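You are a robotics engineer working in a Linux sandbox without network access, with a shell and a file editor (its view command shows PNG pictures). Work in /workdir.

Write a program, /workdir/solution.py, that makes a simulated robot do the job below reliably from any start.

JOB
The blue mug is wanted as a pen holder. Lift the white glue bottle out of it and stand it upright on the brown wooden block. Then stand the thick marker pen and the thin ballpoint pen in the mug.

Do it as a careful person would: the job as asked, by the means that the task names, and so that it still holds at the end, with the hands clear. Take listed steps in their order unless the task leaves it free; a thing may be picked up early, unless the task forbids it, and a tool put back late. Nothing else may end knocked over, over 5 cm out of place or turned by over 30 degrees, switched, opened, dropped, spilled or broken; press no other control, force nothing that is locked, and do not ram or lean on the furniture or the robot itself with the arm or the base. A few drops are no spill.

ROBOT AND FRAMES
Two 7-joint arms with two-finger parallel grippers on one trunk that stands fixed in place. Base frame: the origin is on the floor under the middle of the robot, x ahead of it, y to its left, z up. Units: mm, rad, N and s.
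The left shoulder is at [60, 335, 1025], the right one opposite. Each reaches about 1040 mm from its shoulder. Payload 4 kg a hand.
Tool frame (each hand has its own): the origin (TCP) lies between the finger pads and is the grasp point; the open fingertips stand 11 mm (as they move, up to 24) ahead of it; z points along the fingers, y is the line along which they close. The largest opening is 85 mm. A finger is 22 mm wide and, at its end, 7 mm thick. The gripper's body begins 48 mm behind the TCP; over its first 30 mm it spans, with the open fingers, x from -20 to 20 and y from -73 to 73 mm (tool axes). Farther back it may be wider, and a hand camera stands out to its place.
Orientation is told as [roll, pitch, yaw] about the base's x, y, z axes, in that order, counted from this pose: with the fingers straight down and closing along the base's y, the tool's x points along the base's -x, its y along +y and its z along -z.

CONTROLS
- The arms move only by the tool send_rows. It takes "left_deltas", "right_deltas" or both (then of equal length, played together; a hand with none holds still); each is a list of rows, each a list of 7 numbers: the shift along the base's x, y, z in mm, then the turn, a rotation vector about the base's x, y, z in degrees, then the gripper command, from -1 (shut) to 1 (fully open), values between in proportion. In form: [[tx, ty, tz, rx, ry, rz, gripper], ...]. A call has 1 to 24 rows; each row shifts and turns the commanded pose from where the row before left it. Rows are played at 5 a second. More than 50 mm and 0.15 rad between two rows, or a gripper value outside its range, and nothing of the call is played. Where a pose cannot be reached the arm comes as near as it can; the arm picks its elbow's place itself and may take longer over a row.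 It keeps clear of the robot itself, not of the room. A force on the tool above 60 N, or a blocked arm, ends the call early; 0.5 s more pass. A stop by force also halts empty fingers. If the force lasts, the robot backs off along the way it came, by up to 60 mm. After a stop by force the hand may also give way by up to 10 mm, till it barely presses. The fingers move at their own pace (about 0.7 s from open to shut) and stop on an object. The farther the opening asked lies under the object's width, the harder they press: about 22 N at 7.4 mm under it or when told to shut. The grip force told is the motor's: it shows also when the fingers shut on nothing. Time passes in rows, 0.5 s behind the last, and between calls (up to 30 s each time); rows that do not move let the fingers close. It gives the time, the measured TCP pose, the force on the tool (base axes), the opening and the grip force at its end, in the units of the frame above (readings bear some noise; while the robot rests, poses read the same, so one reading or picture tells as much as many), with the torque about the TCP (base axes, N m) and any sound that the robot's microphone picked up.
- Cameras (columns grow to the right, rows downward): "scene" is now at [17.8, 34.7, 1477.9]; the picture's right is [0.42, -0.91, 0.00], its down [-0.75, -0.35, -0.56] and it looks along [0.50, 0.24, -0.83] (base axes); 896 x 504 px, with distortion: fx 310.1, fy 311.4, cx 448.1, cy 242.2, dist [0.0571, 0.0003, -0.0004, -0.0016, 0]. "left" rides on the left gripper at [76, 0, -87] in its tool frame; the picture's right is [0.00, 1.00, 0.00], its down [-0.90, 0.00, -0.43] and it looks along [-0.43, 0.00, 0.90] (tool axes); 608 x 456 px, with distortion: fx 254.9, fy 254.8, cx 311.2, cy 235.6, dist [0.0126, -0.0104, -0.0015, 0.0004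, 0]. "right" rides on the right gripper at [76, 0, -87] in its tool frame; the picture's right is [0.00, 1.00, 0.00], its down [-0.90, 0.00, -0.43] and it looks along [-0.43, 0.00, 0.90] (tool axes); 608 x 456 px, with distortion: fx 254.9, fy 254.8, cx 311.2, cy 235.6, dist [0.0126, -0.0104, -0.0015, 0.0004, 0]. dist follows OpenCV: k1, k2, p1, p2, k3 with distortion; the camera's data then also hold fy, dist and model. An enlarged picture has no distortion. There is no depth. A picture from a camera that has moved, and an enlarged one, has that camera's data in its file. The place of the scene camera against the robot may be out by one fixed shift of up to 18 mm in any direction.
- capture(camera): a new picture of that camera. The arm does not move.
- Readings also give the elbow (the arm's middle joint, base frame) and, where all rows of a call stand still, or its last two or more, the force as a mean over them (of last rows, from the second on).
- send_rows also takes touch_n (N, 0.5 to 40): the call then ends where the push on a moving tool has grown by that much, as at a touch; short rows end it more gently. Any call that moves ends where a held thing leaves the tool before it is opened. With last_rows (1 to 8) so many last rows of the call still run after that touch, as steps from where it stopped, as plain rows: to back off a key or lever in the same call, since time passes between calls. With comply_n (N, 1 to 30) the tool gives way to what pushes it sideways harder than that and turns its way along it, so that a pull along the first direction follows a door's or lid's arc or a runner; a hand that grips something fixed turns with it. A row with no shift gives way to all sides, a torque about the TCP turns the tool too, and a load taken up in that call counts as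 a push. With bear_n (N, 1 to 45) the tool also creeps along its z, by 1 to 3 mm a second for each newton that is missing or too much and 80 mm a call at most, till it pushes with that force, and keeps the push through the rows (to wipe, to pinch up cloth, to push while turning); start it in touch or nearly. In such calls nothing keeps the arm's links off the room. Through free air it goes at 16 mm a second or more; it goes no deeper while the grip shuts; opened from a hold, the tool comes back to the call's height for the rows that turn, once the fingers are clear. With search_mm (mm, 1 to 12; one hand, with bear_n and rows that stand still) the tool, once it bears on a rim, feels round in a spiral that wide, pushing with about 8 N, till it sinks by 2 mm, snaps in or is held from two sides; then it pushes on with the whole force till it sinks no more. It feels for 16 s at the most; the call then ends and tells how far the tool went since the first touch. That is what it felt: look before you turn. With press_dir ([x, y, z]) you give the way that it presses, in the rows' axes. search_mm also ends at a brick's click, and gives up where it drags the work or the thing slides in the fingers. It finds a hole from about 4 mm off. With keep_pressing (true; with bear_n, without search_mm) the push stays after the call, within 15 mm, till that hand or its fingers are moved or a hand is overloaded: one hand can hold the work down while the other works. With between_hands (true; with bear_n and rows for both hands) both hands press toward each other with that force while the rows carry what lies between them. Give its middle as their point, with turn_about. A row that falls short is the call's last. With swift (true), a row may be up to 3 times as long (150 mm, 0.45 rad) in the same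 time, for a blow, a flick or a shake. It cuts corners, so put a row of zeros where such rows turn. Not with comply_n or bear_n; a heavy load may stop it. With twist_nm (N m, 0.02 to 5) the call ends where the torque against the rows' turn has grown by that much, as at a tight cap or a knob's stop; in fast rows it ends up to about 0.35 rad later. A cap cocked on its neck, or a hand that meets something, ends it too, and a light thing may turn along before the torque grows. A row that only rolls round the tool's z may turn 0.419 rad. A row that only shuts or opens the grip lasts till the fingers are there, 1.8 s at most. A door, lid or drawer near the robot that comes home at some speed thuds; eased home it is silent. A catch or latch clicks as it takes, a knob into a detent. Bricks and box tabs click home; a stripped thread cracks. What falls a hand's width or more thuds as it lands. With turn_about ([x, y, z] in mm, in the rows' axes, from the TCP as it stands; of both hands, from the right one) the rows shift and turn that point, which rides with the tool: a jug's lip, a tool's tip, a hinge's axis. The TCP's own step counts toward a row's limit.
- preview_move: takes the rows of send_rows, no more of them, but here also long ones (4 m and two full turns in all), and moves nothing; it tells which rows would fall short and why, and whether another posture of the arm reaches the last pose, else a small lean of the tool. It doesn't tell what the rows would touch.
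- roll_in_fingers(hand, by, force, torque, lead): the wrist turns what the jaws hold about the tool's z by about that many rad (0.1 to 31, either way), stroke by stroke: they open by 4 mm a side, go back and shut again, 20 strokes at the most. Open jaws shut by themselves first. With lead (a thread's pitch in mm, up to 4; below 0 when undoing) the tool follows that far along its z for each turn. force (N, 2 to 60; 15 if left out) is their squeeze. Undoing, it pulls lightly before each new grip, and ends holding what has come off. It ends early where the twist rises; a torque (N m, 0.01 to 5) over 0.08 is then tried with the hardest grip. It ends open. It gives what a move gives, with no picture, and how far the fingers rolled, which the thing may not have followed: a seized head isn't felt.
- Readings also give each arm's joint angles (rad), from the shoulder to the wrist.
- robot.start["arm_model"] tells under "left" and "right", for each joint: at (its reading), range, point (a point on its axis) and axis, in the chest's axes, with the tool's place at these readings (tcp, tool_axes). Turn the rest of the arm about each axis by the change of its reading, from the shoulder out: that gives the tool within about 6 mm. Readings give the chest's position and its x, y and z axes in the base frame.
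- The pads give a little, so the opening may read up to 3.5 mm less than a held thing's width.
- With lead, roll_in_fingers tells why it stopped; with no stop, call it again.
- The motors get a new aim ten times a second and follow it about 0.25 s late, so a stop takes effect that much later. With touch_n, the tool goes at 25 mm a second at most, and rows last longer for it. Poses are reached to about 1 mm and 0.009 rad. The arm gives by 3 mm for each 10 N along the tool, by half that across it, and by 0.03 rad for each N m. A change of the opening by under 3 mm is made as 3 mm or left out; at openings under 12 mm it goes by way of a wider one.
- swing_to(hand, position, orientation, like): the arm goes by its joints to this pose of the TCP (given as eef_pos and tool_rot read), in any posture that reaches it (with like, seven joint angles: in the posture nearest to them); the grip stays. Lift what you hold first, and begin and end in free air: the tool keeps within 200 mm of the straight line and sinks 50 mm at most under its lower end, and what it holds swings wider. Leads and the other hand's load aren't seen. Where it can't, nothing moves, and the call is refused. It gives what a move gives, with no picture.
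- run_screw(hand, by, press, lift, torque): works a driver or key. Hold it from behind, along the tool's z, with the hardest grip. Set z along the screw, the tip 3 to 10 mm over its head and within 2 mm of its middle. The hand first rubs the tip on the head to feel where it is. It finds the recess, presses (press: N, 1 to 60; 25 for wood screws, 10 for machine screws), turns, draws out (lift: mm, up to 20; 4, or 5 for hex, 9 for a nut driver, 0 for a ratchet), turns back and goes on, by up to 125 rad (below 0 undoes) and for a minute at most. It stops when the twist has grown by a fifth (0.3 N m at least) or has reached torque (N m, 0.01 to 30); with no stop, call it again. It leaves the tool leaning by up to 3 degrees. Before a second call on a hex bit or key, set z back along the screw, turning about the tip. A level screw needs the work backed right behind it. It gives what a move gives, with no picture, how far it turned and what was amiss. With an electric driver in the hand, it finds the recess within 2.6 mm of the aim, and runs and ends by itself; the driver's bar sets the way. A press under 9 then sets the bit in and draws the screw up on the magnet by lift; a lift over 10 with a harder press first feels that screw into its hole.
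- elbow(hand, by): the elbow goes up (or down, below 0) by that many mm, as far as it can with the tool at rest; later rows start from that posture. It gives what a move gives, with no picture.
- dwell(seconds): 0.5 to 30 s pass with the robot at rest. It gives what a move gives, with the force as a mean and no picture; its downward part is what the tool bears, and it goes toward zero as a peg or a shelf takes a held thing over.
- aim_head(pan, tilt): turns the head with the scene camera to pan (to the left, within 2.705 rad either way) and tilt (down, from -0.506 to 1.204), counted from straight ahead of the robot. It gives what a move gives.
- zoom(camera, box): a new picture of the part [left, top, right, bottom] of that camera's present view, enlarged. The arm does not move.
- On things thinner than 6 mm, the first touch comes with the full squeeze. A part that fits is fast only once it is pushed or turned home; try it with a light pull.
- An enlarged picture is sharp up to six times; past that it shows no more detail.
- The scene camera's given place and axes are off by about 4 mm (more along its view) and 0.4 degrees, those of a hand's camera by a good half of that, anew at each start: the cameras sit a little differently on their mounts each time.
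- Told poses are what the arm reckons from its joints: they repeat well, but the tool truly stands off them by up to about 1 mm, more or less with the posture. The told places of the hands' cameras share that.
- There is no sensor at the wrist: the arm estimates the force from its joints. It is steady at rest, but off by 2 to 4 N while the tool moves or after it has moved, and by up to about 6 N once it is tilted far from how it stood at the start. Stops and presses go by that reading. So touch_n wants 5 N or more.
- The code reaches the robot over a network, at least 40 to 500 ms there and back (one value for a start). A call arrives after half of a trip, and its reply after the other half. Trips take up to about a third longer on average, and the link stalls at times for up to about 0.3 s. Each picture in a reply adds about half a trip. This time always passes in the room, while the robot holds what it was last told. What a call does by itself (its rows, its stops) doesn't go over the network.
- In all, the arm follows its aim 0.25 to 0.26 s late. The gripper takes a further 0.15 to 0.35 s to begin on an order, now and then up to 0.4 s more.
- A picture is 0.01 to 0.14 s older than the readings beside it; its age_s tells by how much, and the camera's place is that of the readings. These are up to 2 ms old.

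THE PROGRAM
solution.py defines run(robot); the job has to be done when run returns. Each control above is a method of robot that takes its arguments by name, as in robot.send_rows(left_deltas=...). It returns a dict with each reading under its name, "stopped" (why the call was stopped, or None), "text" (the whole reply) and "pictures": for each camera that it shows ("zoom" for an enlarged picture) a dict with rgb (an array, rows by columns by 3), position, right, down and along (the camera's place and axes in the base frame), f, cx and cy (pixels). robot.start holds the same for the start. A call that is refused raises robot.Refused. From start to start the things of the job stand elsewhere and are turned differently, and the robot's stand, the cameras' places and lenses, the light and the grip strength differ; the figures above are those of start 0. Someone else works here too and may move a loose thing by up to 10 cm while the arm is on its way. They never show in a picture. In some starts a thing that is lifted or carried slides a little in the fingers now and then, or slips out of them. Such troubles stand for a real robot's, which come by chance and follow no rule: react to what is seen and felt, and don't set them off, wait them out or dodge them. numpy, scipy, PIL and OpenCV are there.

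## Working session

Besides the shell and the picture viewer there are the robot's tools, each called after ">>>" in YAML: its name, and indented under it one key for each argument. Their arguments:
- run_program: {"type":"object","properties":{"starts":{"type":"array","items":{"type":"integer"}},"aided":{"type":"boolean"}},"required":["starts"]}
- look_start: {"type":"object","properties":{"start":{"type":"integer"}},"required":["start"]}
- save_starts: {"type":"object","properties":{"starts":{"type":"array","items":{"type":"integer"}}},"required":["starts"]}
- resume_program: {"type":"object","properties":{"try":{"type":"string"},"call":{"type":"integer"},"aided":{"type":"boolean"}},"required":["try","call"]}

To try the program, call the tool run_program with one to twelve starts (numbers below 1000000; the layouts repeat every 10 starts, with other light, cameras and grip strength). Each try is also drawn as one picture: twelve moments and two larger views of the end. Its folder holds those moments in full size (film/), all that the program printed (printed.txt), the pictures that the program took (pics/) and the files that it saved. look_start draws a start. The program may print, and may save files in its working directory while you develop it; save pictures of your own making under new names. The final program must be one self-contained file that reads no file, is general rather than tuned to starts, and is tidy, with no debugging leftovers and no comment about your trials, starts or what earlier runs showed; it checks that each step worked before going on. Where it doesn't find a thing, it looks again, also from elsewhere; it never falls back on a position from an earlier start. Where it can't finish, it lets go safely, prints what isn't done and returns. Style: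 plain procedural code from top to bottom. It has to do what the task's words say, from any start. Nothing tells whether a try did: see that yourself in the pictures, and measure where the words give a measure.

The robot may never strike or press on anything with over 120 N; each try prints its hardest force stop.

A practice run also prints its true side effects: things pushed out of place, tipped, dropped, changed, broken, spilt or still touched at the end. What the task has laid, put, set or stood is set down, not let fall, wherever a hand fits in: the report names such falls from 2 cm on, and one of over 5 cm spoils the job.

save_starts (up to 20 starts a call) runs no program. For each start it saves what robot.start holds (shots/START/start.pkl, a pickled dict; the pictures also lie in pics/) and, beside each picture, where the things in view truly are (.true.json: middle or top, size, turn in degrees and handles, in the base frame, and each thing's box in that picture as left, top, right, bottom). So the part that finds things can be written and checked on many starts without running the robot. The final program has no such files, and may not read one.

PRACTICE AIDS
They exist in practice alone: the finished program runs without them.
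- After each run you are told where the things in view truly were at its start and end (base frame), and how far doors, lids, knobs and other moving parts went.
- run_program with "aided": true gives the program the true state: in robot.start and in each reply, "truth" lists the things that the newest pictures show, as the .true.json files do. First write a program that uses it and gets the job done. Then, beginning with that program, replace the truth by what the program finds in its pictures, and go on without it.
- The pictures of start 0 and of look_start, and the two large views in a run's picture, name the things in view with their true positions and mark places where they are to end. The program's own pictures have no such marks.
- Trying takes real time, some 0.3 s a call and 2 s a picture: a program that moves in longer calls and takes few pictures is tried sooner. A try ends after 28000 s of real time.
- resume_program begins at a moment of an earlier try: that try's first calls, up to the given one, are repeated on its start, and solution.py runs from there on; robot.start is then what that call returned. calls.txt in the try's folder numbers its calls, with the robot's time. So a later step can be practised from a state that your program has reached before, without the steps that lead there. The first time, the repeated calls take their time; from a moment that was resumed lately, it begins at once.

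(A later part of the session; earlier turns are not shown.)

>>> run_program:
  starts: [50,53,55,59]
  aided: true

```text
start 50: the program ran to its end; ended at 282 s after 168 calls; force stops 0; side effects: none; picture: runs/013_start50/film.png
truly, at the start (base frame, mm): glue bottle middle [770.0, 120.0, 859.0], turned -90.0 degrees; burnishing block middle [834.0, -59.0, 776.0], turned -85.0 degrees; marker pen middle [594.0, -38.0, 774.0], turned -115.0 degrees; mug middle [770.0, 102.0, 812.0], turned -90.0 degrees; ballpoint pen middle [670.0, -40.0, 769.0], turned -90.0 degrees
truly, at the end (base frame, mm): glue bottle middle [836.0, -57.0, 874.0], turned -96.0 degrees; burnishing block middle [834.0, -59.0, 776.0], turned -85.0 degrees; marker pen middle [792.0, 123.0, 839.0], turned -162.0 degrees; mug middle [770.0, 102.0, 812.0], turned -90.0 degrees; ballpoint pen middle [754.0, 117.0, 831.0], turned 5.0 degrees; scrubbing brush middle [711.0, -214.0, 802.0], turned 3.0 degrees
truly, parts that move: desk lamp switch slides from 0 (shut) to 2 (open) mm: -0 at the start, -0 to -0 on the way, -0 at the end
r n24 [731, 66, 1102, 35, -2, 33] w8.8 F[0.4, 0.2, 1.3] q[0.6, 0.8, 0.2, 0.7, -0.2, 1.1, 0.2]  
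   t246 r n10 [732, 108, 1104, 76, -2, 49] w8.8 F[1.2, 1.7, 0.3] q[0.3, 0.9, -0.3, 0.6, -0.5, 1.1, 1.1]  
LOOK22 tb765.0 cpu1.4  | mug m0.85 s1.6 d[1,-2,0] | bot m0.72 s1.5 d[0,2,1] | blo m0.73 s1.0 d[2,2,0] | mar m0.44 s1.1 d[-1,-1,1] | bal held m0.56 s1.6 @[739, 125, 1046] y101 e85 d[-1,0,-2]
   grip foot [-79.3   0.   86.1] top [16.2 -0.  16.7] axis [ 46.4  -0.  -33.7]
  plan right cost3.33 goal[746, 103, 893, 76, -2, 50]  [ 42.9  -2.4   4.5 -17.5  -3.7   5. ] cpu0.8
   t252 r n6 [743, 113, 1001, 76, -2, 50] w8.8 F[1.2, 1.4, 1.2] q[0.2, 1.0, -0.3, 0.8, -0.5, 0.9, 1.3]  
LOOK23 tb765.0 cpu1.9  | mug m0.86 s1.5 d[1,-2,0] | bot m0.72 s0.8 d[0,0,1] | blo m0.72 s1.1 d[1,1,0] | mar m0.68 s1.2 d[-1,-1,1] | bal held m0.60 s1.3 @[752, 129, 942] y105 e85 d[1,-1,-4]
   grip foot [-81.3   2.   86.1] top [14.2  2.  16.7] axis [ 46.4   0.  -33.7]
  plan right cost3.12 goal[744, 105, 895, 76, -2, 50]  [ 42.9  -2.4   4.5 -17.5  -3.7   5. ] cpu1.0
   t256 r n1 [742, 114, 1003, 76, -2, 50] w8.8 F[2.0, 0.8, 0.6] q[0.2, 1.0, -0.3, 0.8, -0.5, 0.9, 1.2]  
   t262 r n24 [745, 107, 912, 76, -2, 49] w8.8 F[1.9, 0.6, 0.7] q[0.2, 1.1, -0.4, 0.9, -0.6, 0.7, 1.4]  
   t263 r n1 [743, 106, 907, 76, -2, 49] w8.8 F[1.3, 1.6, -0.2] q[0.2, 1.1, -0.4, 0.9, -0.6, 0.7, 1.4]  
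   t266 r n13 [745, 105, 895, 76, -2, 50] w8.8 F[1.3, 1.7, 0.2] q[0.2, 1.1, -0.4, 0.9, -0.6, 0.7, 1.4]  
LOOK24 tb765.0 cpu2.3  | mug m0.90 s1.4 d[1,-2,0] | bot UNSEEN m0.75 s0.1 d[0,0,1] | blo m0.72 s0.5 d[2,2,0] | mar UNSEEN m0.08 s1.4 d[-1,-1,1] | bal held m0.26 s0.5 @[754, 121, 836] y104 e85 d[1,-1,-4]
   grip foot [-81.3   2.   86.1] top [14.2  2.  16.7] axis [ 46.4   0.  -33.7]
   t270 r n1 [745, 105, 895, 76, -2, 50] w21.3 F[1.1, 1.8, 0.3] q[0.2, 1.1, -0.4, 0.9, -0.6, 0.7, 1.4]  
   t273 r n10 [739, 82, 945, 76, -2, 50] w21.3 F[3.4, 0.2, 0.0] q[0.1, 1.0, -0.4, 1.0, -0.6, 0.8, 1.4]  
   t278 r n20 [480, -340, 1080, 50, 0, 55] w21.3 F[2.5, 1.2, 2.1] q[-1.2, 0.2, -0.6, 2.0, -1.0, 1.1, 2.0]  
   t280 r n1 [481, -340, 1080, 50, 0, 55] w85.0 F[2.6, 1.0, 1.9] q[-1.2, 0.2, -0.6, 2.0, -1.0, 1.1, 2.0]  
   elbow {'hand': 'right', 'by': 200} [-1.2, 0.2, -0.6, 2.0, -1.0, 1.1, 2.0] None
LOOK25 tb765.0 cpu2.0  | mug m0.90 s2.1 d[1,-1,0] | bot m0.78 s2.3 d[1,1,1] | blo m0.78 s1.4 d[2,1,0] | mar m0.70 s1.3 d[0,-2,1] | bal m0.40 s0.8 d[1,-2,5]
Done: the glue bottle stands on the block, and both pens stand in the mug.
real 246 cpu 56

start 53: the program ran to its end; ended at 294 s after 157 calls; force stops 0; side effects: none; picture: runs/013_start53/film.png
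truly, at the start (base frame, mm): glue bottle middle [720.0, 70.0, 859.0], turned -90.0 degrees; burnishing block middle [715.0, -96.0, 776.0], turned -92.0 degrees; marker pen middle [561.0, -74.0, 774.0], turned 60.0 degrees; mug middle [720.0, 52.0, 812.0], turned -90.0 degrees; ballpoint pen middle [620.0, -90.0, 769.0], turned -90.0 degrees; scrubbing brush middle [657.0, -260.0, 802.0], turned 0.0 degrees
truly, at the end (base frame, mm): glue bottle middle [716.0, -95.0, 874.0], turned -98.0 degrees; burnishing block middle [715.0, -96.0, 776.0], turned -92.0 degrees; marker pen middle [739.0, 62.0, 839.0], turned -12.0 degrees; mug middle [720.0, 52.0, 812.0], turned -90.0 degrees; ballpoint pen middle [738.0, 82.0, 828.0], turned 158.0 degrees; scrubbing brush middle [657.0, -260.0, 802.0], turned 0.0 degrees; belt blank middle [690.0, 456.0, 737.0], its own corners [[1100.0, 463.0, 770.0], [486.0, 473.0, 771.0], [466.0, 453.0, 489.0], [1010.0, 433.0, 773.0]], 100% lying open; belt blank middle [703.0, 433.0, 733.0], its own corners [[1125.0, 423.0, 761.0], [496.0, 471.0, 765.0], [486.0, 376.0, 491.0], [1036.0, 398.0, 769.0]], 100% lying open; belt blank middle [687.0, 447.0, 726.0], its own corners [[1102.0, 452.0, 761.0], [476.0, 438.0, 618.0], [482.0, 370.0, 459.0], [1015.0, 421.0, 772.0]], 100% lying open; belt blank middle [702.0, 460.0, 734.0], its own corners [[1127.0, 455.0, 762.0], [471.0, 423.0, 489.0], [470.0, 405.0, 494.0], [1035.0, 434.0, 770.0]], 100% lying open; belt blank middle [723.0, 438.0, 731.0], its own corners [[1180.0, 431.0, 761.0], [491.0, 474.0, 764.0], [484.0, 380.0, 473.0], [1119.0, 413.0, 766.0]], 100% lying open; belt blank middle [703.0, 432.0, 718.0], its own corners [[1143.0, 408.0, 761.0], [492.0, 462.0, 761.0], [488.0, 434.0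, 418.0], [1083.0, 389.0, 761.0]], 100% lying open; belt blank middle [692.0, 498.0, 717.0], its own corners [[1063.0, 488.0, 772.0], [424.0, 524.0, 695.0], [422.0, 495.0, 389.0], [1152.0, 460.0, 766.0]], 100% lying open; belt blank middle [670.0, 447.0, 692.0], its own corners [[1093.0, 437.0, 769.0], [452.0, 493.0, 588.0], [455.0, 462.0, 319.0], [761.0, 398.0, 766.0]], 100% lying open
cpu0.8
   t252 l n24 [682, 61, 1045, 33, 0, 22] w8.7 F[-2.6, 0.2, -0.2] q[0.6, 0.8, 0.0, 0.7, 0.3, 1.5, -1.1]  
   t254 l n7 [711, 90, 1051, 13, 0, 45] w8.7 F[-1.4, -1.4, -0.9] q[0.6, 0.6, 0.1, 1.3, 0.7, 0.8, -1.2]  
LOOK20 tb765.4 cpu1.7  | mug m0.89 s1.7 d[1,1,0] | bot m0.74 s1.7 d[0,3,1] | blo m0.58 s1.0 d[1,4,0] | mar m0.53 s1.1 d[-1,3,1] | bal held m0.54 s1.2 @[730, 95, 988] y-153 e-90 d[-2,0,-2]
   grip foot [-72.5  -1.  100.2] top [11.4 -1.  17.3] axis [-40.8  -0.   40.3]
  plan left cost3.11 goal[706, 86, 897, 13, 0, 42]  [33.5  0.1  3.4 -4.  18.8  1.7] cpu0.9
   t260 l n3 [712, 88, 1008, 13, 0, 42] w8.7 F[-2.5, -0.1, -0.8] q[0.6, 0.6, 0.1, 1.4, 0.7, 0.7, -1.2]  
LOOK21 tb765.4 cpu1.6  | mug m0.89 s1.7 d[1,1,0] | bot m0.73 s1.7 d[1,3,1] | blo m0.53 s0.9 d[2,5,0] | mar m0.39 s1.2 d[-4,3,1] | bal held m0.53 s1.0 @[728, 93, 944] y-168 e-87 d[-1,1,-2]
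   grip foot [-72.5  -1.  100.2] top [11.4 -1.  17.3] axis [-40.8  -0.   40.3]
  plan left cost3.11 goal[705, 86, 897, 13, 0, 42]  [33.5  0.1  3.4 -4.  18.8  1.7] cpu0.7
   t266 l n1 [712, 88, 1008, 13, 0, 42] w8.7 F[-2.0, 0.0, -1.2] q[0.6, 0.6, 0.1, 1.4, 0.7, 0.7, -1.2]  
   t271 l n24 [707, 86, 912, 13, 0, 42] w8.7 F[-2.3, -0.4, 0.9] q[0.7, 0.7, 0.2, 1.5, 0.8, 0.5, -1.4]  
   t272 l n1 [706, 86, 910, 13, 0, 42] w8.7 F[-0.5, 0.4, 0.5] q[0.7, 0.7, 0.2, 1.5, 0.8, 0.5, -1.4]  
   t276 l n13 [706, 87, 897, 13, 0, 42] w8.7 F[-0.4, 0.0, 0.8] q[0.7, 0.8, 0.2, 1.5, 0.8, 0.5, -1.5]  
LOOK22 tb766.2 cpu2.0  | mug m0.90 s1.3 d[1,1,1] | bot m0.71 s1.9 d[-1,2,2] | blo m0.43 s0.7 d[2,5,1] | mar m0.57 s1.2 d[-2,2,1] | bal held m0.43 s0.6 @[722, 92, 833] y-167 e-87 d[-1,1,-1]
   grip foot [-72.5  -1.  100.2] top [11.4 -1.  17.3] axis [-40.8  -0.   40.3]
   t281 l n1 [706, 87, 897, 13, 0, 42] w20.8 F[-0.4, 0.0, 0.9] q[0.7, 0.8, 0.2, 1.5, 0.8, 0.5, -1.5]  
   t284 l n10 [687, 81, 948, 13, 0, 42] w20.8 F[-1.6, -0.7, -1.7] q[0.7, 0.7, 0.2, 1.5, 0.8, 0.6, -1.4]  
   t288 l n13 [481, 340, 1080, -50, 0, 55] w20.8 F[-2.8, -0.1, -0.9] q[-0.1, 0.2, 0.7, 2.0, 2.0, -1.3, -1.0]  
   t291 l n1 [480, 340, 1080, -50, 0, 55] w85.2 F[-1.9, 0.5, -0.6] q[-0.1, 0.2, 0.7, 2.0, 2.0, -1.3, -1.0]  
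   elbow {'hand': 'left', 'by': 200} [-0.1, 0.2, 0.7, 2.0, 2.0, -1.3, -1.0] None
LOOK23 tb766.2 cpu2.1  | mug m0.89 s2.3 d[0,1,1] | bot m0.71 s2.2 d[0,3,2] | blo m0.63 s1.5 d[2,4,1] | mar m0.47 s1.3 d[-2,3,1] | bal m0.63 s1.0 @[740, 83, 829] y152 e-65 d[2,1,1]
Done: the glue bottle stands on the block, and both pens stand in the mug.
real 239 cpu 48

start 55: the program ran to its end; ended at 206 s after 131 calls; force stops 0; side effects: none; picture: runs/013_start55/film.png
truly, at the start (base frame, mm): glue bottle middle [820.0, 70.0, 859.0], turned -90.0 degrees; burnishing block middle [887.0, -125.0, 776.0], turned 177.0 degrees; marker pen middle [634.0, -50.0, 774.0], turned 72.0 degrees; mug middle [820.0, 52.0, 812.0], turned -90.0 degrees; ballpoint pen middle [720.0, -90.0, 769.0], turned -90.0 degrees
truly, at the end (base frame, mm): glue bottle middle [890.0, -126.0, 874.0], turned -131.0 degrees; burnishing block middle [887.0, -125.0, 776.0], turned 177.0 degrees; marker pen middle [839.0, 66.0, 839.0], turned 0.0 degrees; mug middle [820.0, 52.0, 812.0], turned -90.0 degrees; ballpoint pen middle [822.0, 80.0, 822.0], turned -174.0 degrees; scrubbing brush middle [757.0, -260.0, 802.0], turned 0.0 degrees
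truly, parts that move: desk lamp switch slides from 0 (shut) to 2 (open) mm: -0 at the start, -0 to -0 on the way, -0 at the end
eft cost5.08 goal[779, 68, 895, 14, 2, 52]  [ 33.1   1.8   1.7 -22.6   6.1   7.8] cpu0.8
   t173 l n24 [700, 77, 1044, 37, 1, 26] w9.0 F[-0.6, -0.8, -0.2] q[0.6, 0.9, 0.3, 0.6, 0.2, 1.5, -1.1]  
   t175 l n8 [782, 66, 1046, 13, 2, 52] w9.0 F[-0.3, 0.4, -0.8] q[0.8, 0.8, 0.4, 1.2, 0.5, 0.7, -1.1]  
LOOK17 tb765.1 cpu1.3  | mug m0.87 s1.5 d[1,-3,0] | bot m0.71 s2.2 d[1,1,1] | blo m0.74 s1.4 d[2,-1,0] | mar m0.72 s0.8 d[-2,-1,0] | bal held m0.46 s1.2 @[802, 73, 990] y89 e-88 d[-2,0,0]
   grip foot [-78.5  -0.   87.5] top [14.4  0.  14.8] axis [-45.1  -0.   35.3]
  plan left cost4.24 goal[791, 80, 897, 17, -1, 49]  [ 36.3  -1.4   3.4 -16.5  12.9   8.6] cpu0.9
   t179 l n3 [796, 83, 1002, 18, -2, 49] w9.0 F[-0.5, 0.7, -1.0] q[0.7, 0.8, 0.4, 1.1, 0.5, 0.7, -1.2]  
LOOK18 tb765.3 cpu1.6  | mug m0.88 s1.5 d[0,-2,0] | bot m0.74 s2.3 d[0,0,1] | blo m0.76 s1.3 d[1,0,0] | mar m0.71 s0.9 d[-3,-1,0] | bal held m0.61 s0.9 @[813, 87, 944] y-138 e-86 d[0,-2,0]
   grip foot [-78.5  -0.   87.5] top [14.4  0.  14.8] axis [-45.1  -0.   35.3]
  plan left cost3.52 goal[790, 80, 898, 17, -1, 49]  [ 36.3  -1.4   3.4 -16.5  12.9   8.6] cpu1.0
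   t183 l n1 [795, 85, 1002, 17, -2, 49] w9.0 F[0.3, -0.5, -1.2] q[0.7, 0.8, 0.4, 1.1, 0.5, 0.7, -1.2]  
   t188 l n24 [791, 80, 910, 18, -1, 48] w9.0 F[-2.6, 0.0, 1.5] q[0.8, 0.9, 0.5, 1.2, 0.5, 0.5, -1.3]  
   t192 l n13 [790, 80, 898, 17, -2, 49] w9.0 F[-2.5, 1.2, 1.3] q[0.8, 1.0, 0.5, 1.3, 0.5, 0.5, -1.3]  
LOOK19 tb766.1 cpu1.8  | mug m0.90 s1.0 d[1,-1,1] | bot m0.72 s1.7 d[-1,0,2] | blo m0.74 s1.4 d[2,1,1] | mar m0.68 s1.1 d[-3,-2,2] | bal held m0.35 s0.5 @[807, 84, 840] y-139 e-86 d[-1,-1,0]
   grip foot [-78.5  -0.   87.5] top [14.4  0.  14.8] axis [-45.1  -0.   35.3]
   t195 l n1 [790, 80, 898, 17, -2, 49] w20.8 F[-2.6, 1.2, 1.4] q[0.8, 1.0, 0.5, 1.3, 0.5, 0.5, -1.3]  
   t198 l n10 [768, 74, 947, 17, -2, 49] w20.8 F[0.2, 1.4, -1.2] q[0.8, 0.9, 0.5, 1.3, 0.5, 0.5, -1.3]  
   t202 l n15 [481, 341, 1080, -50, 0, 55] w20.8 F[0.6, 1.1, 0.7] q[-0.1, 0.2, 0.7, 2.0, 2.0, -1.4, -1.0]  
   t204 l n1 [480, 340, 1080, -50, 0, 55] w85.1 F[0.7, 1.5, 0.4] q[-0.1, 0.2, 0.7, 2.0, 2.0, -1.4, -1.0]  
   elbow {'hand': 'left', 'by': 200} [-0.1, 0.2, 0.7, 2.0, 2.0, -1.4, -1.0] None
LOOK20 tb766.0 cpu2.1  | mug m0.89 s2.1 d[0,-3,1] | bot m0.73 s2.2 d[-1,0,1] | blo m0.76 s1.3 d[2,0,1] | mar m0.68 s1.2 d[-2,-1,2] | bal m0.63 s0.8 @[821, 76, 824] y-172 e-56 d[-1,-4,2]
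Done: the glue bottle stands on the block, and both pens stand in the mug.
real 182 cpu 40

start 59: the program ran to its end; ended at 225 s after 141 calls; force stops 0; side effects: none; picture: runs/013_start59/film.png
truly, at the start (base frame, mm): glue bottle middle [770.0, 70.0, 859.0], turned -90.0 degrees; burnishing block middle [852.0, -129.0, 776.0], turned 46.0 degrees; marker pen middle [681.0, 182.0, 774.0], turned 1.0 degrees; mug middle [770.0, 52.0, 812.0], turned -90.0 degrees; ballpoint pen middle [670.0, -90.0, 769.0], turned -90.0 degrees; scrubbing brush middle [707.0, -260.0, 802.0], turned 0.0 degrees
truly, at the end (base frame, mm): glue bottle middle [852.0, -127.0, 874.0], turned -96.0 degrees; burnishing block middle [852.0, -129.0, 776.0], turned 46.0 degrees; marker pen middle [776.0, 90.0, 838.0], turned -96.0 degrees; mug middle [770.0, 52.0, 812.0], turned -90.0 degrees; ballpoint pen middle [784.0, 69.0, 823.0], turned -107.0 degrees; scrubbing brush middle [707.0, -260.0, 802.0], turned 0.0 degrees
truly, parts that move: desk lamp switch slides from 0 (shut) to 2 (open) mm: -0 at the start, -0 to -0 on the way, -0 at the end
41, 43, 892, 9, 6, 49]  [ 30.5   5.6   4.9 -18.4 -11.3   3.7] cpu0.9
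   t189 l n24 [672, 53, 1041, 33, 4, 24] w8.8 F[-1.3, 1.0, -0.3] q[0.7, 0.9, 0.5, 0.7, 0.1, 1.5, -1.0]  
   t191 l n8 [752, 34, 1047, 8, 5, 49] w8.8 F[1.0, 1.5, -1.1] q[0.9, 0.8, 0.6, 1.2, 0.3, 0.7, -0.9]  
LOOK19 tb765.9 cpu1.7  | mug m0.89 s1.6 d[1,-2,1] | bot m0.71 s2.3 d[-2,-1,1] | blo m0.53 s1.7 d[0,-1,1] | mar m0.78 s0.8 d[-2,-6,1] | bal held m0.50 s1.0 @[769, 41, 990] y142 e-83 d[-1,-1,-1]
   grip foot [-79.7   0.   85.5] top [15.8  0.  16.2] axis [-46.4   0.   33.7]
  plan left cost5.34 goal[764, 45, 897, 8, 2, 52]  [ 29.7   1.7   2.1   9.7 -17.8   8.7] cpu1.0
   t197 l n4 [768, 43, 1001, 8, 2, 52] w8.8 F[0.0, 1.3, 1.7] q[0.9, 0.8, 0.6, 1.3, 0.3, 0.5, -1.0]  
LOOK20 tb765.9 cpu1.7  | mug m0.91 s1.4 d[1,-2,1] | bot m0.73 s2.0 d[-1,-1,1] | blo m0.56 s1.6 d[0,-1,1] | mar m0.76 s0.8 d[-3,-7,1] | bal held m0.23 s0.9 @[788, 48, 944] y145 e-87 d[-1,0,-1]
   grip foot [-79.7   0.   85.5] top [15.8  0.  16.2] axis [-46.4   0.   33.7]
  plan left cost5.26 goal[764, 45, 897, 8, 2, 52]  [ 29.7   1.7   2.1   9.7 -17.8   8.7] cpu0.9
   t201 l n1 [768, 43, 1002, 8, 2, 52] w8.8 F[-0.2, 0.8, 0.6] q[0.9, 0.8, 0.6, 1.3, 0.3, 0.5, -1.0]  
   t206 l n24 [763, 45, 907, 8, 2, 52] w8.8 F[0.6, 1.4, 0.0] q[1.0, 1.0, 0.7, 1.4, 0.3, 0.3, -1.1]  
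   t209 l n11 [764, 45, 898, 8, 2, 52] w8.8 F[0.8, 0.3, -0.8] q[1.0, 1.0, 0.7, 1.4, 0.3, 0.3, -1.1]  
LOOK21 tb765.2 cpu1.7  | mug m0.90 s1.0 d[1,-3,0] | bot m0.72 s1.7 d[-1,-1,1] | blo m0.65 s1.5 d[1,-1,0] | mar UNSEEN m-0.06 s0.4 d[-3,-7,0] | bal held m0.32 s0.4 @[784, 49, 842] y153 e-87 d[-1,-1,3]
   grip foot [-79.7   0.   85.5] top [15.8  0.  16.2] axis [-46.4   0.   33.7]
   t213 l n1 [764, 45, 898, 8, 2, 52] w20.8 F[0.9, 0.6, -0.8] q[1.0, 1.0, 0.7, 1.4, 0.3, 0.3, -1.1]  
   t216 l n10 [740, 42, 948, 8, 2, 52] w20.8 F[1.8, 3.2, 0.0] q[1.0, 0.9, 0.7, 1.4, 0.3, 0.3, -1.1]  
   t221 l n16 [482, 339, 1080, -50, 0, 55] w20.8 F[0.3, -0.7, -0.5] q[-0.3, 0.2, 0.4, 2.0, 2.0, -1.3, -1.0]  
   t223 l n1 [481, 339, 1080, -50, 0, 55] w84.8 F[0.5, 0.2, 0.0] q[-0.3, 0.2, 0.4, 2.0, 2.0, -1.3, -1.0]  
   elbow {'hand': 'left', 'by': 200} [-0.3, 0.2, 0.4, 2.0, 2.0, -1.3, -1.0] None
LOOK22 tb765.2 cpu2.1  | mug m0.91 s2.1 d[1,-3,0] | bot m0.71 s2.2 d[1,-1,1] | blo m0.61 s1.4 d[1,0,0] | mar m0.69 s1.2 @[775, 87, 839] y-103 e-71 d[-1,-3,1] | bal m0.71 s0.6 @[786, 74, 827] y-100 e-63 d[2,5,4]
Done: the glue bottle stands on the block, and both pens stand in the mug.
real 200 cpu 46
```

View /workdir/runs/013_start50/film.png

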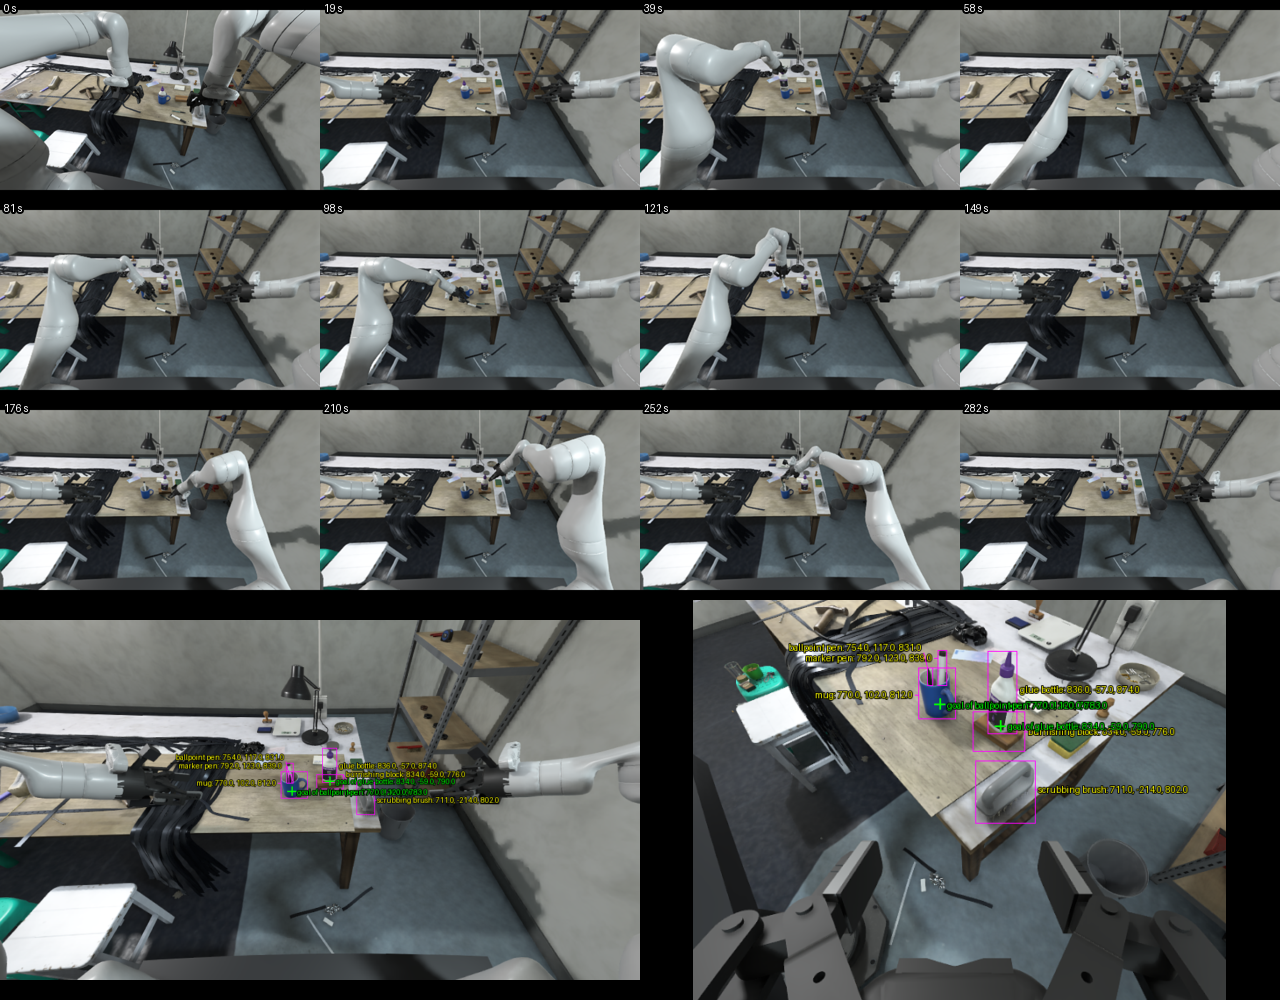

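```bash
cd /workdir; cat > dev/sh.sh <<'E'
#!/bin/bash
# usage: sh.sh dir from to  (line range)
sed -n "$2,$3p" runs/$1/printed.txt | sed -e 's/, /,/g' -e 's/stopped in row \([0-9]*\) ([a-z]* hand): the force on the tool changed.*/touch \1/' -e 's/ F\[[^]]*\]//' -e 's/ cpu[0-9.]*//' -e 's/ | /|/g' | grep -v 'grip foot' | cut -c1-230
E
bash dev/sh.sh 013_start50 1 120
```

```text
   t6 l n22 [481,340,1081,-50,0,55] w85.0 q[-0.9,0.2,-0.2,2.0,-1.0,1.2,2.1]  
   t12 r n22 [479,-339,1080,50,0,55] w85.0 q[-0.3,0.2,0.4,2.0,-1.1,1.3,2.1]  
BENCH True 771.0305283185648
LOOK1 tb766.6 |mug m0.91 s2.1 d[0,2,2]|bot m0.81 s1.8 @[768,124,861] y82 e90 d[-2,4,2]|blo m0.90 s1.9 @[834,-54,767] y95 e90 d[0,5,2]|mar m0.69 s2.8 @[596,-34,776] y-114 e0 d[2,4,2]|bal m0.65 s2.7 @[670,-36,771] y-90 e0 d[0,4,2]
CLOSE_IN {'bottle'} None
  plan left cost0.94 goal[760,126,930,-17,0,40] ('left',0,40) 
   t23 l n13 [761,126,1000,-17,0,40] w70.3 q[0.5,0.6,0.4,1.4,-0.5,0.5,0.4]  
LOOK2 tb764.2 |mug m0.90 s1.8 d[4,1,-1]|bot m0.70 s1.8 d[2,2,0]|blo m0.87 s2.0 d[3,4,-1]|mar m0.71 s0.9 d[3,2,-1]|bal m0.58 s1.0 d[2,4,0]
  plan left cost0.96 goal[763,124,927,-17,0,40] ('left',0,40) 
   t26 l n1 [763,124,996,-17,0,40] w70.3 q[0.5,0.6,0.4,1.4,-0.5,0.5,0.4]  
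   t30 l n15 [762,125,940,-17,0,40] w70.3 q[0.4,0.7,0.3,1.5,-0.5,0.3,0.5]  
   t34 l n13 [763,123,928,-17,0,40] w70.3 q[0.4,0.7,0.2,1.5,-0.5,0.3,0.5]  
   t35 l n1 [763,123,928,-17,0,40] w29.7 q[0.4,0.7,0.2,1.5,-0.5,0.3,0.5]  
   t39 l n15 [762,124,1040,-17,0,40] w29.7 q[0.5,0.6,0.4,1.3,-0.5,0.6,0.3]  
LOOK3 tb764.3 |mug m0.89 s1.8 d[3,1,-1]|bot held m0.65 s1.7 @[771,121,971] y89 e90 d[1,1,-1]|blo m0.87 s2.3 d[3,3,-1]|mar m0.70 s1.2 d[3,1,-1]|bal m0.57 s1.4 d[2,3,0]
CLOSE_IN {'block'} bottle
  plan left cost0.91 goal[829,-53,943,-22,0,40]  [4.6 0.  0.  0.  0.  0. ]
   t44 l n10 [819,-47,1041,-22,0,40] w29.7 q[0.6,0.9,0.5,0.7,-0.4,0.9,0.1]  
LOOK4 tb764.3 |mug m0.89 s1.7 d[3,1,-1]|bot held m0.57 s0.9 @[828,-50,972] y83 e89 d[1,0,0]|blo m0.84 s1.1 d[3,3,-1]|mar m0.69 s2.0 d[3,1,-1]|bal m0.57 s0.9 d[1,3,0]
  plan left cost0.21 goal[829,-53,943,-22,0,40]  [4.6 0.  0.  0.  0.  0. ]
   t48 l n4 [829,-53,978,-22,0,40] w29.7 q[0.6,1.0,0.4,0.7,-0.4,0.8,0.1]  
LOOK5 tb764.3 |mug m0.89 s1.0 d[3,1,-1]|bot held m0.73 s0.9 @[837,-57,909] y83 e90 d[2,0,-1]|blo m0.82 s1.0 d[3,3,-1]|mar m0.69 s1.9 d[2,1,-1]|bal m0.57 s0.8 d[2,3,0]
  plan left cost0.21 goal[829,-53,943,-22,0,40]  [4.6 0.  0.  0.  0.  0. ]
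   t52 l n1 [829,-52,978,-22,0,40] w29.7 q[0.6,1.0,0.4,0.7,-0.4,0.8,0.1]  
   t54 l n6 [829,-53,954,-22,0,40] w29.7 q[0.6,1.0,0.5,0.8,-0.5,0.7,0.1]  
   t58 l n24 [830,-53,943,-22,0,41] w29.7 q[0.6,1.0,0.4,0.8,-0.5,0.7,0.1] STOP touch 20
LOOK6 tb764.2 |mug m0.90 s1.2 d[3,1,-1]|bot held m0.79 s0.8 @[839,-57,874] y83 e89 d[2,0,0]|blo m0.77 s1.0 d[4,3,-1]|mar m0.70 s1.7 d[3,1,-1]|bal m0.59 s1.5 d[2,2,0]
   t62 l n1 [830,-53,943,-22,0,40] w55.3 q[0.6,1.0,0.4,0.8,-0.5,0.7,0.1]  
   t65 l n10 [812,-46,994,-22,0,41] w55.3 q[0.7,0.9,0.5,0.9,-0.4,0.7,0.1]  
   t69 l n18 [480,340,1080,-50,0,55] w54.9 q[-1.1,0.2,-0.5,2.0,-1.0,1.1,2.0]  
   t71 l n1 [480,340,1080,-50,0,55] w84.7 q[-1.1,0.2,-0.5,2.0,-1.0,1.1,2.0]  
   elbow {'hand': 'left','by': 200} [-1.1,0.2,-0.5,2.0,-1.0,1.1,2.0] None
LOOK7 tb763.4 |mug m0.90 s2.5 d[3,0,-2]|bot m0.75 s2.3 d[4,1,-1]|blo m0.78 s1.6 d[3,2,-2]|mar m0.65 s2.7 d[4,1,-2]|bal m0.61 s2.6 d[2,1,-1]
CLOSE_IN {'marker'} None
  plan left cost2.65 goal[622,20,790,80,0,-42] ('left',-1,42,15,20) 
   t81 l n24 [617,33,908,75,0,-38] w40.2 q[0.1,0.9,-0.2,1.1,-0.6,1.2,-1.3]  
   t82 l n1 [622,21,908,80,0,-42] w40.2 q[0.1,0.9,-0.2,1.2,-0.7,1.1,-1.3]  
LOOK8 tb765.9 |mug m0.89 s1.0 d[4,0,1]|bot m0.72 s1.9 d[1,0,2]|blo m0.78 s1.4 d[2,2,1]|mar m0.68 s2.7 d[3,0,1]|bal m0.59 s2.4 d[0,1,1]
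  plan left cost2.67 goal[621,19,792,80,0,-42] ('left',-1,42,15,20) 
   t86 l n3 [621,19,837,80,0,-42] w40.2 q[0.1,1.0,-0.2,1.2,-0.7,1.0,-1.2]  
LOOK9 tb765.8 |mug m0.94 s0.9 d[2,0,1]|bot m0.73 s1.6 d[1,0,1]|blo m0.74 s1.9 d[1,2,1]|mar m0.71 s1.7 @[647,38,775] y-114 e0 d[2,-1,1]|bal m0.60 s2.5 d[0,1,1]
  plan left cost4.22 goal[618,-17,792,-144,0,-42] ('left',1,42,-30,20) 
   PREVIEW left hand would fall short: row 9,10,11,12,13,14,15,16,17,18,19,20,21,22,23,24 (row 9: joint 6 at its end (1 is at the shoulder); short by 5.0 mm and 0.052 rad; another posture of the arm reaches the last pose)
  plan left cost4.74 goal[667,96,792,96,0,-42] ('left',-1,42,30,20) 
   t93 l n6 [668,96,909,96,0,-42] w44.4 q[-0.0,0.9,-0.1,1.3,-0.7,1.0,-1.3]  
LOOK10 tb765.6 |mug m0.92 s1.5 d[1,-2,1]|bot m0.73 s1.7 d[2,0,1]|blo m0.55 s1.4 d[2,1,1]|mar m0.68 s2.6 d[3,0,1]|bal m0.61 s2.3 d[1,0,1]
  plan left cost4.22 goal[620,-15,792,-144,0,-42] ('left',1,42,-30,20) 
   PREVIEW left hand would fall short: row 9,10,11,12,13,14,15,16,17,18,19,20,21,22,23,24 (row 9: joint 6 at its end (1 is at the shoulder); short by 20.0 mm and 0.227 rad; another posture of the arm reaches the last pose)
  plan left cost5.29 goal[669,97,792,96,0,-42] ('left',-1,42,30,20) 
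   t98 l n3 [668,97,837,97,0,-42] w44.4 q[-0.0,1.0,-0.2,1.3,-0.8,0.9,-1.2]  
LOOK11 tb765.5 |mug m0.95 s1.4 d[2,-2,0]|bot m0.76 s1.4 d[2,0,1]|blo m0.73 s1.2 d[2,2,0]|mar m0.72 s2.3 d[3,1,0]|bal m0.63 s2.1 d[1,0,1]
  plan left cost4.90 goal[669,98,792,96,0,-42] ('left',-1,42,30,20) 
   t101 l n1 [668,97,837,96,0,-42] w44.4 q[-0.0,1.0,-0.2,1.3,-0.8,0.9,-1.2]  
   t103 l n9 [668,98,804,97,0,-42] w44.1 q[-0.0,1.0,-0.2,1.3,-0.8,0.9,-1.2]  
   t108 l n20 [669,98,789,97,0,-42] w44.4 q[-0.1,1.0,-0.2,1.3,-0.8,0.8,-1.1] STOP touch 20
   t109 l n2 [668,97,792,96,0,-42] w44.4 q[-0.0,1.0,-0.2,1.3,-0.8,0.9,-1.2]  
   t111 l n1 [669,98,792,96,0,-42] w16.8 q[-0.0,1.0,-0.2,1.3,-0.8,0.9,-1.2]  
   t113 l n9 [668,98,863,96,0,-42] w16.8 q[-0.0,0.9,-0.1,1.3,-0.8,1.0,-1.3]  
LOOK12 tb765.4 |mug m0.94 s1.4 d[2,-3,0]|bot m0.74 s1.5 d[2,0,1]|blo m0.76 s1.2 d[3,2,0]|mar held m0.70 s1.4 @[675,35,845] y-84 e-0 d[2,5,1]|bal m0.52 s2.3 @[747,-57,770] y-130 e0 d[4,2,1]
CLOSE_IN {'mug'} marker
  plan left cost1.36 goal[777,119,904,-9,-3,40]  [ 8.6 -2.5  8.   3.4 -4.9 -0.3]
   t121 l n24 [738,122,1008,22,-2,16] w16.8 q[0.4,0.9,0.1,0.6,0.1,1.4,-0.7]  
   t124 l n9 [793,123,1018,-9,-3,40] w16.8 q[0.3,0.7,-0.0,1.2,0.2,0.6,-0.3]  
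LOOK13 tb765.4 |mug m0.89 s1.6 d[2,-2,0]|bot m0.73 s2.4 d[3,1,1]|blo m0.67 s1.7 d[2,1,0]|mar held m0.65 s1.4 @[800,114,952] y-170 e-81 d[0,-4,4]|bal m0.55 s2.5 d[3,-1,1]
  plan left cost0.66 goal[779,124,907,-8,-3,40]  [ 8.6 -2.5  8.   3.4 -4.9 -0.3]
   t128 l n1 [795,126,1020,-9,-3,40] w16.8 q[0.3,0.7,-0.0,1.2,0.2,0.6,-0.3]  
   t133 l n24 [783,124,927,-9,-2,40] w16.8 q[0.3,0.8,0.0,1.4,0.2,0.3,-0.3]  
   t134 l n2 [780,124,919,-9,-3,40] w16.8 q[0.3,0.8,0.0,1.4,0.2,0.3,-0.3]  
   t137 l n12 [780,124,910,-9,-2,40] w16.8 q[0.3,0.8,0.0,1.4,0.2,0.3,-0.3]  
LOOK14 tb765.2 |mug m0.90 s1.5 d[3,-1,0]|bot m0.76 s2.2 d[3,0,1]|blo m0.73 s1.6 d[3,1,0]|mar held m0.70 s0.6 @[787,116,843] y-171 e-82 d[0,-4,3]|bal m0.58 s2.3 d[2,-2,1]
   t141 l n1 [780,124,907,-9,-3,40] w29.7 q[0.3,0.8,0.0,1.4,0.2,0.3,-0.3]  
   t144 l n10 [761,129,961,-9,-3,40] w29.7 q[0.3,0.7,0.0,1.4,0.2,0.3,-0.3]  
   t147 l n13 [480,340,1081,-50,0,55] w29.7 q[-1.6,0.9,-1.8,2.0,0.3,0.7,0.8]  
   t149 l n1 [480,340,1080,-50,0,55] w85.0 q[-1.6,0.9,-1.8,2.0,0.3,0.7,0.8]  
   elbow {'hand': 'left','by': 200} [-0.9,0.2,-0.2,2.0,-1.0,1.2,2.1] None
LOOK15 tb765.1 |mug m0.90 s2.3 d[3,-2,0]|bot m0.76 s2.3 d[3,0,1]|blo m0.76 s1.4 d[3,0,0]|mar m0.70 s1.6 @[793,121,840] y-160 e-77 d[1,-2,1]|bal m0.58 s2.6 d[2,0,1]
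CLOSE_IN {'ballpoint'} None
  plan right cost5.01 goal[709,-101,792,-131,0,-36] ('right',1,36,0,20) 
   t164 r n24 [657,-154,1013,-90,0,-16] w28.7 q[0.3,0.8,0.5,0.9,-0.6,1.6,-1.5]  
   t166 r n7 [708,-101,1013,-131,0,-36] w28.7 q[0.5,0.6,0.5,1.3,-0.9,1.0,-1.9]  
LOOK16 tb765.0 |mug m0.79 s2.5 d[1,-1,0]|bot m0.63 s2.2 d[2,2,1]|blo m0.68 s1.4 d[0,3,0]|mar m0.65 s1.4 d[-2,0,1]|bal m0.59 s2.0 d[0,1,0]
  plan right cost4.99 goal[707,-101,792,-130,0,-36] ('right',1,36,0,20) 
   t171 r n7 [707,-101,837,-131,0,-36] w28.7 q[0.4,0.8,0.3,1.5,-1.3,0.7,-1.5]  
LOOK17 tb764.8 |mug m0.90 s1.5 d[1,-2,0]|bot m0.68 s1.5 d[1,1,0]|blo m0.69 s1.6 d[-1,2,0]|mar m0.72 s1.1 d[0,-1,1]|bal m0.41 s2.3 d[1,0,0]
  plan right cost4.95 goal[708,-102,792,-130,0,-36] ('right',1,36,0,20) 
   t176 r n1 [708,-103,836,-130,0,-36] w28.7 q[0.4,0.9,0.3,1.5,-1.3,0.7,-1.5]  
   t178 r n9 [708,-103,817,-130,0,-36] w28.7 q[0.3,0.9,0.3,1.5,-1.3,0.6,-1.4] STOP touch 9
   t179 r n1 [708,-103,817,-130,0,-36] w28.7 q[0.3,0.9,0.3,1.5,-1.3,0.6,-1.4]  
   t181 r n3 [707,-102,837,-130,0,-36] w28.7 q[0.3,0.9,0.3,1.5,-1.3,0.7,-1.5]  
   t186 r n24 [576,-240,1013,-25,0,17] w28.7 q[0.6,0.4,0.5,1.5,-0.0,1.0,-0.6]  
   t190 r n13 [481,-341,1080,50,0,55] w28.7 q[-0.4,0.2,0.3,2.0,-1.1,1.3,2.1]  
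   t192 r n1 [481,-341,1080,50,0,55] w85.0 q[-0.4,0.2,0.3,2.0,-1.1,1.3,2.1]  
   elbow {'hand': 'right','by': 200} [-0.4,0.2,0.3,2.0,-1.1,1.3,2.1] None
LOOK18 tb764.9 |mug m0.90 s2.3 d[1,-2,0]|bot m0.76 s2.3 d[1,0,0]|blo m0.77 s1.4 d[2,1,0]|mar m0.70 s1.6 d[0,-1,1]|bal m0.60 s2.6 d[1,0,0]
CLOSE_IN {'ballpoint'} None
  plan right cost5.03 goal[707,-102,792,-131,0,-36] ('right',1,36,0,20) 
   t205 r n24 [656,-156,1013,-90,0,-16] w29.0 q[0.3,0.8,0.5,0.9,-0.6,1.5,-1.5]  
   t207 r n7 [706,-103,1012,-131,0,-36] w29.0 q[0.5,0.6,0.5,1.3,-0.9,0.9,-1.9]  
LOOK19 tb765.0 |mug m0.80 s2.5 d[0,-1,0]|bot m0.64 s2.3 d[1,2,1]|blo m0.70 s1.4 d[0,3,0]|mar m0.67 s1.4 d[-1,-1,1]|bal m0.62 s2.0 d[1,1,0]
  plan right cost4.95 goal[708,-101,792,-130,0,-36] ('right',1,36,0,20) 
   t212 r n7 [708,-100,837,-130,0,-36] w29.0 q[0.3,0.9,0.3,1.5,-1.2,0.7,-1.5]  
LOOK20 tb765.0 |mug m0.90 s1.5 d[1,-2,0]|bot m0.69 s1.5 d[1,2,1]|blo m0.67 s1.6 d[-1,3,0]|mar m0.72 s1.1 d[0,-1,1]|bal m0.42 s2.3 d[2,1,0]
  plan right cost4.92 goal[709,-101,792,-130,0,-36] ('right',1,36,0,20) 
   t216 r n1 [709,-101,836,-130,0,-36] w29.0 q[0.3,0.9,0.3,1.5,-1.2,0.7,-1.5]  
   t219 r n9 [709,-102,804,-130,0,-36] w29.0 q[0.3,0.9,0.3,1.5,-1.3,0.6,-1.4]  
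   t223 r n19 [709,-102,790,-130,0,-36] w29.0 q[0.3,0.9,0.2,1.5,-1.3,0.6,-1.4] STOP touch 19
   t224 r n2 [709,-100,792,-130,0,-36] w29.0 q[0.3,0.9,0.2,1.5,-1.3,0.6,-1.4]  
   t226 r n1 [709,-101,792,-130,0,-36] w9.1 q[0.3,0.9,0.2,1.5,-1.3,0.6,-1.4]  
   t228 r n9 [710,-101,863,-130,0,-36] w9.1 q[0.4,0.8,0.3,1.5,-1.2,0.7,-1.6]  
LOOK21 tb765.0 |mug m0.87 s1.6 d[1,-2,0]|bot m0.69 s1.3 d[0,2,1]|blo m0.65 s1.5 d[-1,3,0]|mar m0.72 s1.0 d[0,-1,1]|bal held m0.60 s1.3 @[746,-58,840] y-130 e0 d[2,2,1]
CLOSE_IN {'mug'} ballpoint
  plan right cost3.99 goal[746,103,893,76,-2,50]  [ 42.9  -2.4   4.5 -17.5  -3.7   5. ]
```

```bash
cd /workdir; cat > dev/ev.sh <<'E'
#!/bin/bash
# events of runs: plans, stops, moved things
for r in "$@"; do echo "== $r"; python - runs/$r/printed.txt <<'PY'
import sys,re
last=None
for l in open(sys.argv[1]):
    l=l.rstrip().replace(', ',',')
    if l.startswith('LOOK'):
        n=l.split()[0]; out=[]
        for p in l.split(' | ')[1:]:
            m=re.search(r' d\[(.*?)\]',p); err=max(abs(int(x)) for x in m.group(1).split(',')) if m else 0
            if err>7 or 'NONE' in p or ('@' in p and 'held' not in p and n!='LOOK1'): out.append(p)
        if out: print(n,' | '.join(out)[:200])
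    elif l.startswith('  plan'):
        k=re.sub(r' cpu.*','',l); key=k[k.index(']')+1:]
        if key!=last: print(k)
        last=key
    elif l.startswith('   t'):
        if 'STOP' in l and not ' touch ' in l and 'changed' not in l or ('STOP' in l and '-v' in sys.argv): print(re.sub(r' F\[.*?\]','',l)[:160])
        elif 'STOP' in l: print(re.sub(r' F\[.*?\]','',l).split(' STOP')[0],'touch')
    elif l.startswith('   elbow'):
        q=eval(l[l.index('['):l.index(']')+1])
        if q[5]<0.5 or q[1]>0.5: print(l)
    elif l.startswith('   grip') or l.startswith('BENCH') or l.startswith('CLOSE_IN'): pass
    else: print(l[:150])
PY
done
E
bash dev/ev.sh 013_start53 013_start55 013_start59
```

```text
== 013_start53
  plan left cost0.73 goal[711,71,928,-22,0,40] ('left',0,40) 
  plan left cost0.55 goal[707,-91,943,-30,0,40]  [3.6 0.  0.  0.  0.  0. ]
   t63 l n24 [707,-91,942,-30,0,40] w29.1 q[0.8,0.8,0.3,1.3,-0.4,0.4,0.2] touch
  plan right cost4.70 goal[529,-127,791,-105,0,-36] ('right',-1,36,15,20) 
   t114 r n9 [532,-127,838,-104,0,-36] w0.0 q[-0.2,0.7,-0.4,1.9,-0.7,0.5,-1.2] STOP stopped in row 6 (right hand): the held thing left the tool; the commanded
The marker has left the fingers.
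LOOK10 mar m0.68 s2.7 @[547,-72,778] y77 e0 d[-1,0,4]
  plan left cost1.73 goal[561,-11,796,77,0,-42] ('left',1,42,0,20) 
   t155 l n20 [564,-10,787,76,0,-42] w38.4 q[0.1,1.0,-0.2,1.4,-0.7,0.9,-1.1] touch
  plan left cost1.45 goal[731,69,905,-26,-2,40]  [-4.1 -2.2  7.6  4.  -5.9 -0.1]
LOOK16 mar m0.58 s1.6 @[738,66,840] y-16 e73 d[-1,3,1]
  plan left cost1.94 goal[620,-30,792,90,0,-42] ('left',-1,42,0,20) 
  plan left cost4.09 goal[705,89,893,13,0,45]  [33.5  0.1  3.4 -4.  18.8  1.7]
   elbow {'hand': 'left','by': 200} [-0.1,0.2,0.7,2.0,2.0,-1.3,-1.0] None
LOOK23 bal m0.63 s1.0 @[740,83,829] y152 e-65 d[2,1,1]
Done: the glue bottle stands on the block,and both pens stand in the mug.
real 239 cpu 48
== 013_start55
  plan right cost1.11 goal[809,64,925,28,0,50] ('right',0,50) 
  plan right cost1.95 goal[878,-124,941,-12,0,50]  [-26.5   0.    0.    0.    0.    0. ]
   t56 r n24 [877,-123,941,-12,0,50] w29.1 q[0.8,1.2,1.2,1.0,-0.8,0.6,-0.2] touch
  plan left cost1.98 goal[652,5,791,71,0,-36] ('left',1,36,0,20) 
   t93 l n19 [653,6,790,71,0,-36] w38.1 q[0.2,1.2,0.1,0.9,-0.7,1.3,-1.2] touch
  plan left cost1.30 goal[825,75,903,-16,-3,45]  [ 3.  -2.7  8.6  0.5 -1.5  1.4]
LOOK13 mar m0.68 s1.5 @[837,66,838] y1 e73 d[-2,-1,-1]
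  plan left cost1.94 goal[720,-34,791,90,0,-36] ('left',-1,36,0,20) 
   t160 l n19 [720,-34,791,90,0,-36] w29.1 q[0.3,1.2,-0.0,0.8,-0.7,1.1,-1.5] touch
  plan left cost5.08 goal[779,68,895,14,2,52]  [ 33.1   1.8   1.7 -22.6   6.1   7.8]
  plan left cost4.24 goal[791,80,897,17,-1,49]  [ 36.3  -1.4   3.4 -16.5  12.9   8.6]
   elbow {'hand': 'left','by': 200} [-0.1,0.2,0.7,2.0,2.0,-1.4,-1.0] None
LOOK20 bal m0.63 s0.8 @[821,76,824] y-172 e-56 d[-1,-4,2]
Done: the glue bottle stands on the block,and both pens stand in the mug.
real 182 cpu 40
== 013_start59
  plan right cost1.40 goal[762,67,928,30,0,40] ('right',0,40) 
  plan right cost0.68 goal[845,-131,943,24,0,40]  [9.5 0.  0.  0.  0.  0. ]
   t57 r n24 [844,-131,943,24,0,40] w29.1 q[0.3,0.9,0.2,1.1,-0.5,0.6,0.6] touch
  plan right cost1.43 goal[620,181,792,181,0,-36] ('right',-1,36,0,20) 
LOOK9 mar m0.67 s1.4 @[640,142,774] y-3 e0 d[-1,0,0]
   t102 r n19 [579,146,790,178,0,-36] w38.4 q[0.9,1.0,-0.1,1.3,1.0,0.7,1.4] touch
  plan right cost1.43 goal[769,72,900,34,-3,46]  [ 4.9 -2.6  7.7  1.5 -0.7 -1.6]
LOOK14 bot m0.62 s0.3 @[847,-121,875] y5 e90 d[-5,6,1]
LOOK15 bot m0.70 s2.2 @[853,-127,875] y2 e90 d[1,0,1] | mar m0.70 s1.5 @[782,83,839] y-119 e-71 d[0,-4,0]
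  plan left cost1.62 goal[671,-35,792,90,0,-36] ('left',-1,36,0,20) 
   t175 l n18 [669,-36,790,91,0,-36] w29.1 q[0.3,1.1,0.1,1.1,-0.9,1.0,-1.4] touch
  plan left cost5.38 goal[741,43,892,9,6,49]  [ 30.5   5.6   4.9 -18.4 -11.3   3.7]
  plan left cost5.34 goal[764,45,897,8,2,52]  [ 29.7   1.7   2.1   9.7 -17.8   8.7]
   elbow {'hand': 'left','by': 200} [-0.3,0.2,0.4,2.0,2.0,-1.3,-1.0] None
LOOK22 mar m0.69 s1.2 @[775,87,839] y-103 e-71 d[-1,-3,1] | bal m0.71 s0.6 @[786,74,827] y-100 e-63 d[2,5,4]
Done: the glue bottle stands on the block,and both pens stand in the mug.
real 200 cpu 46
```

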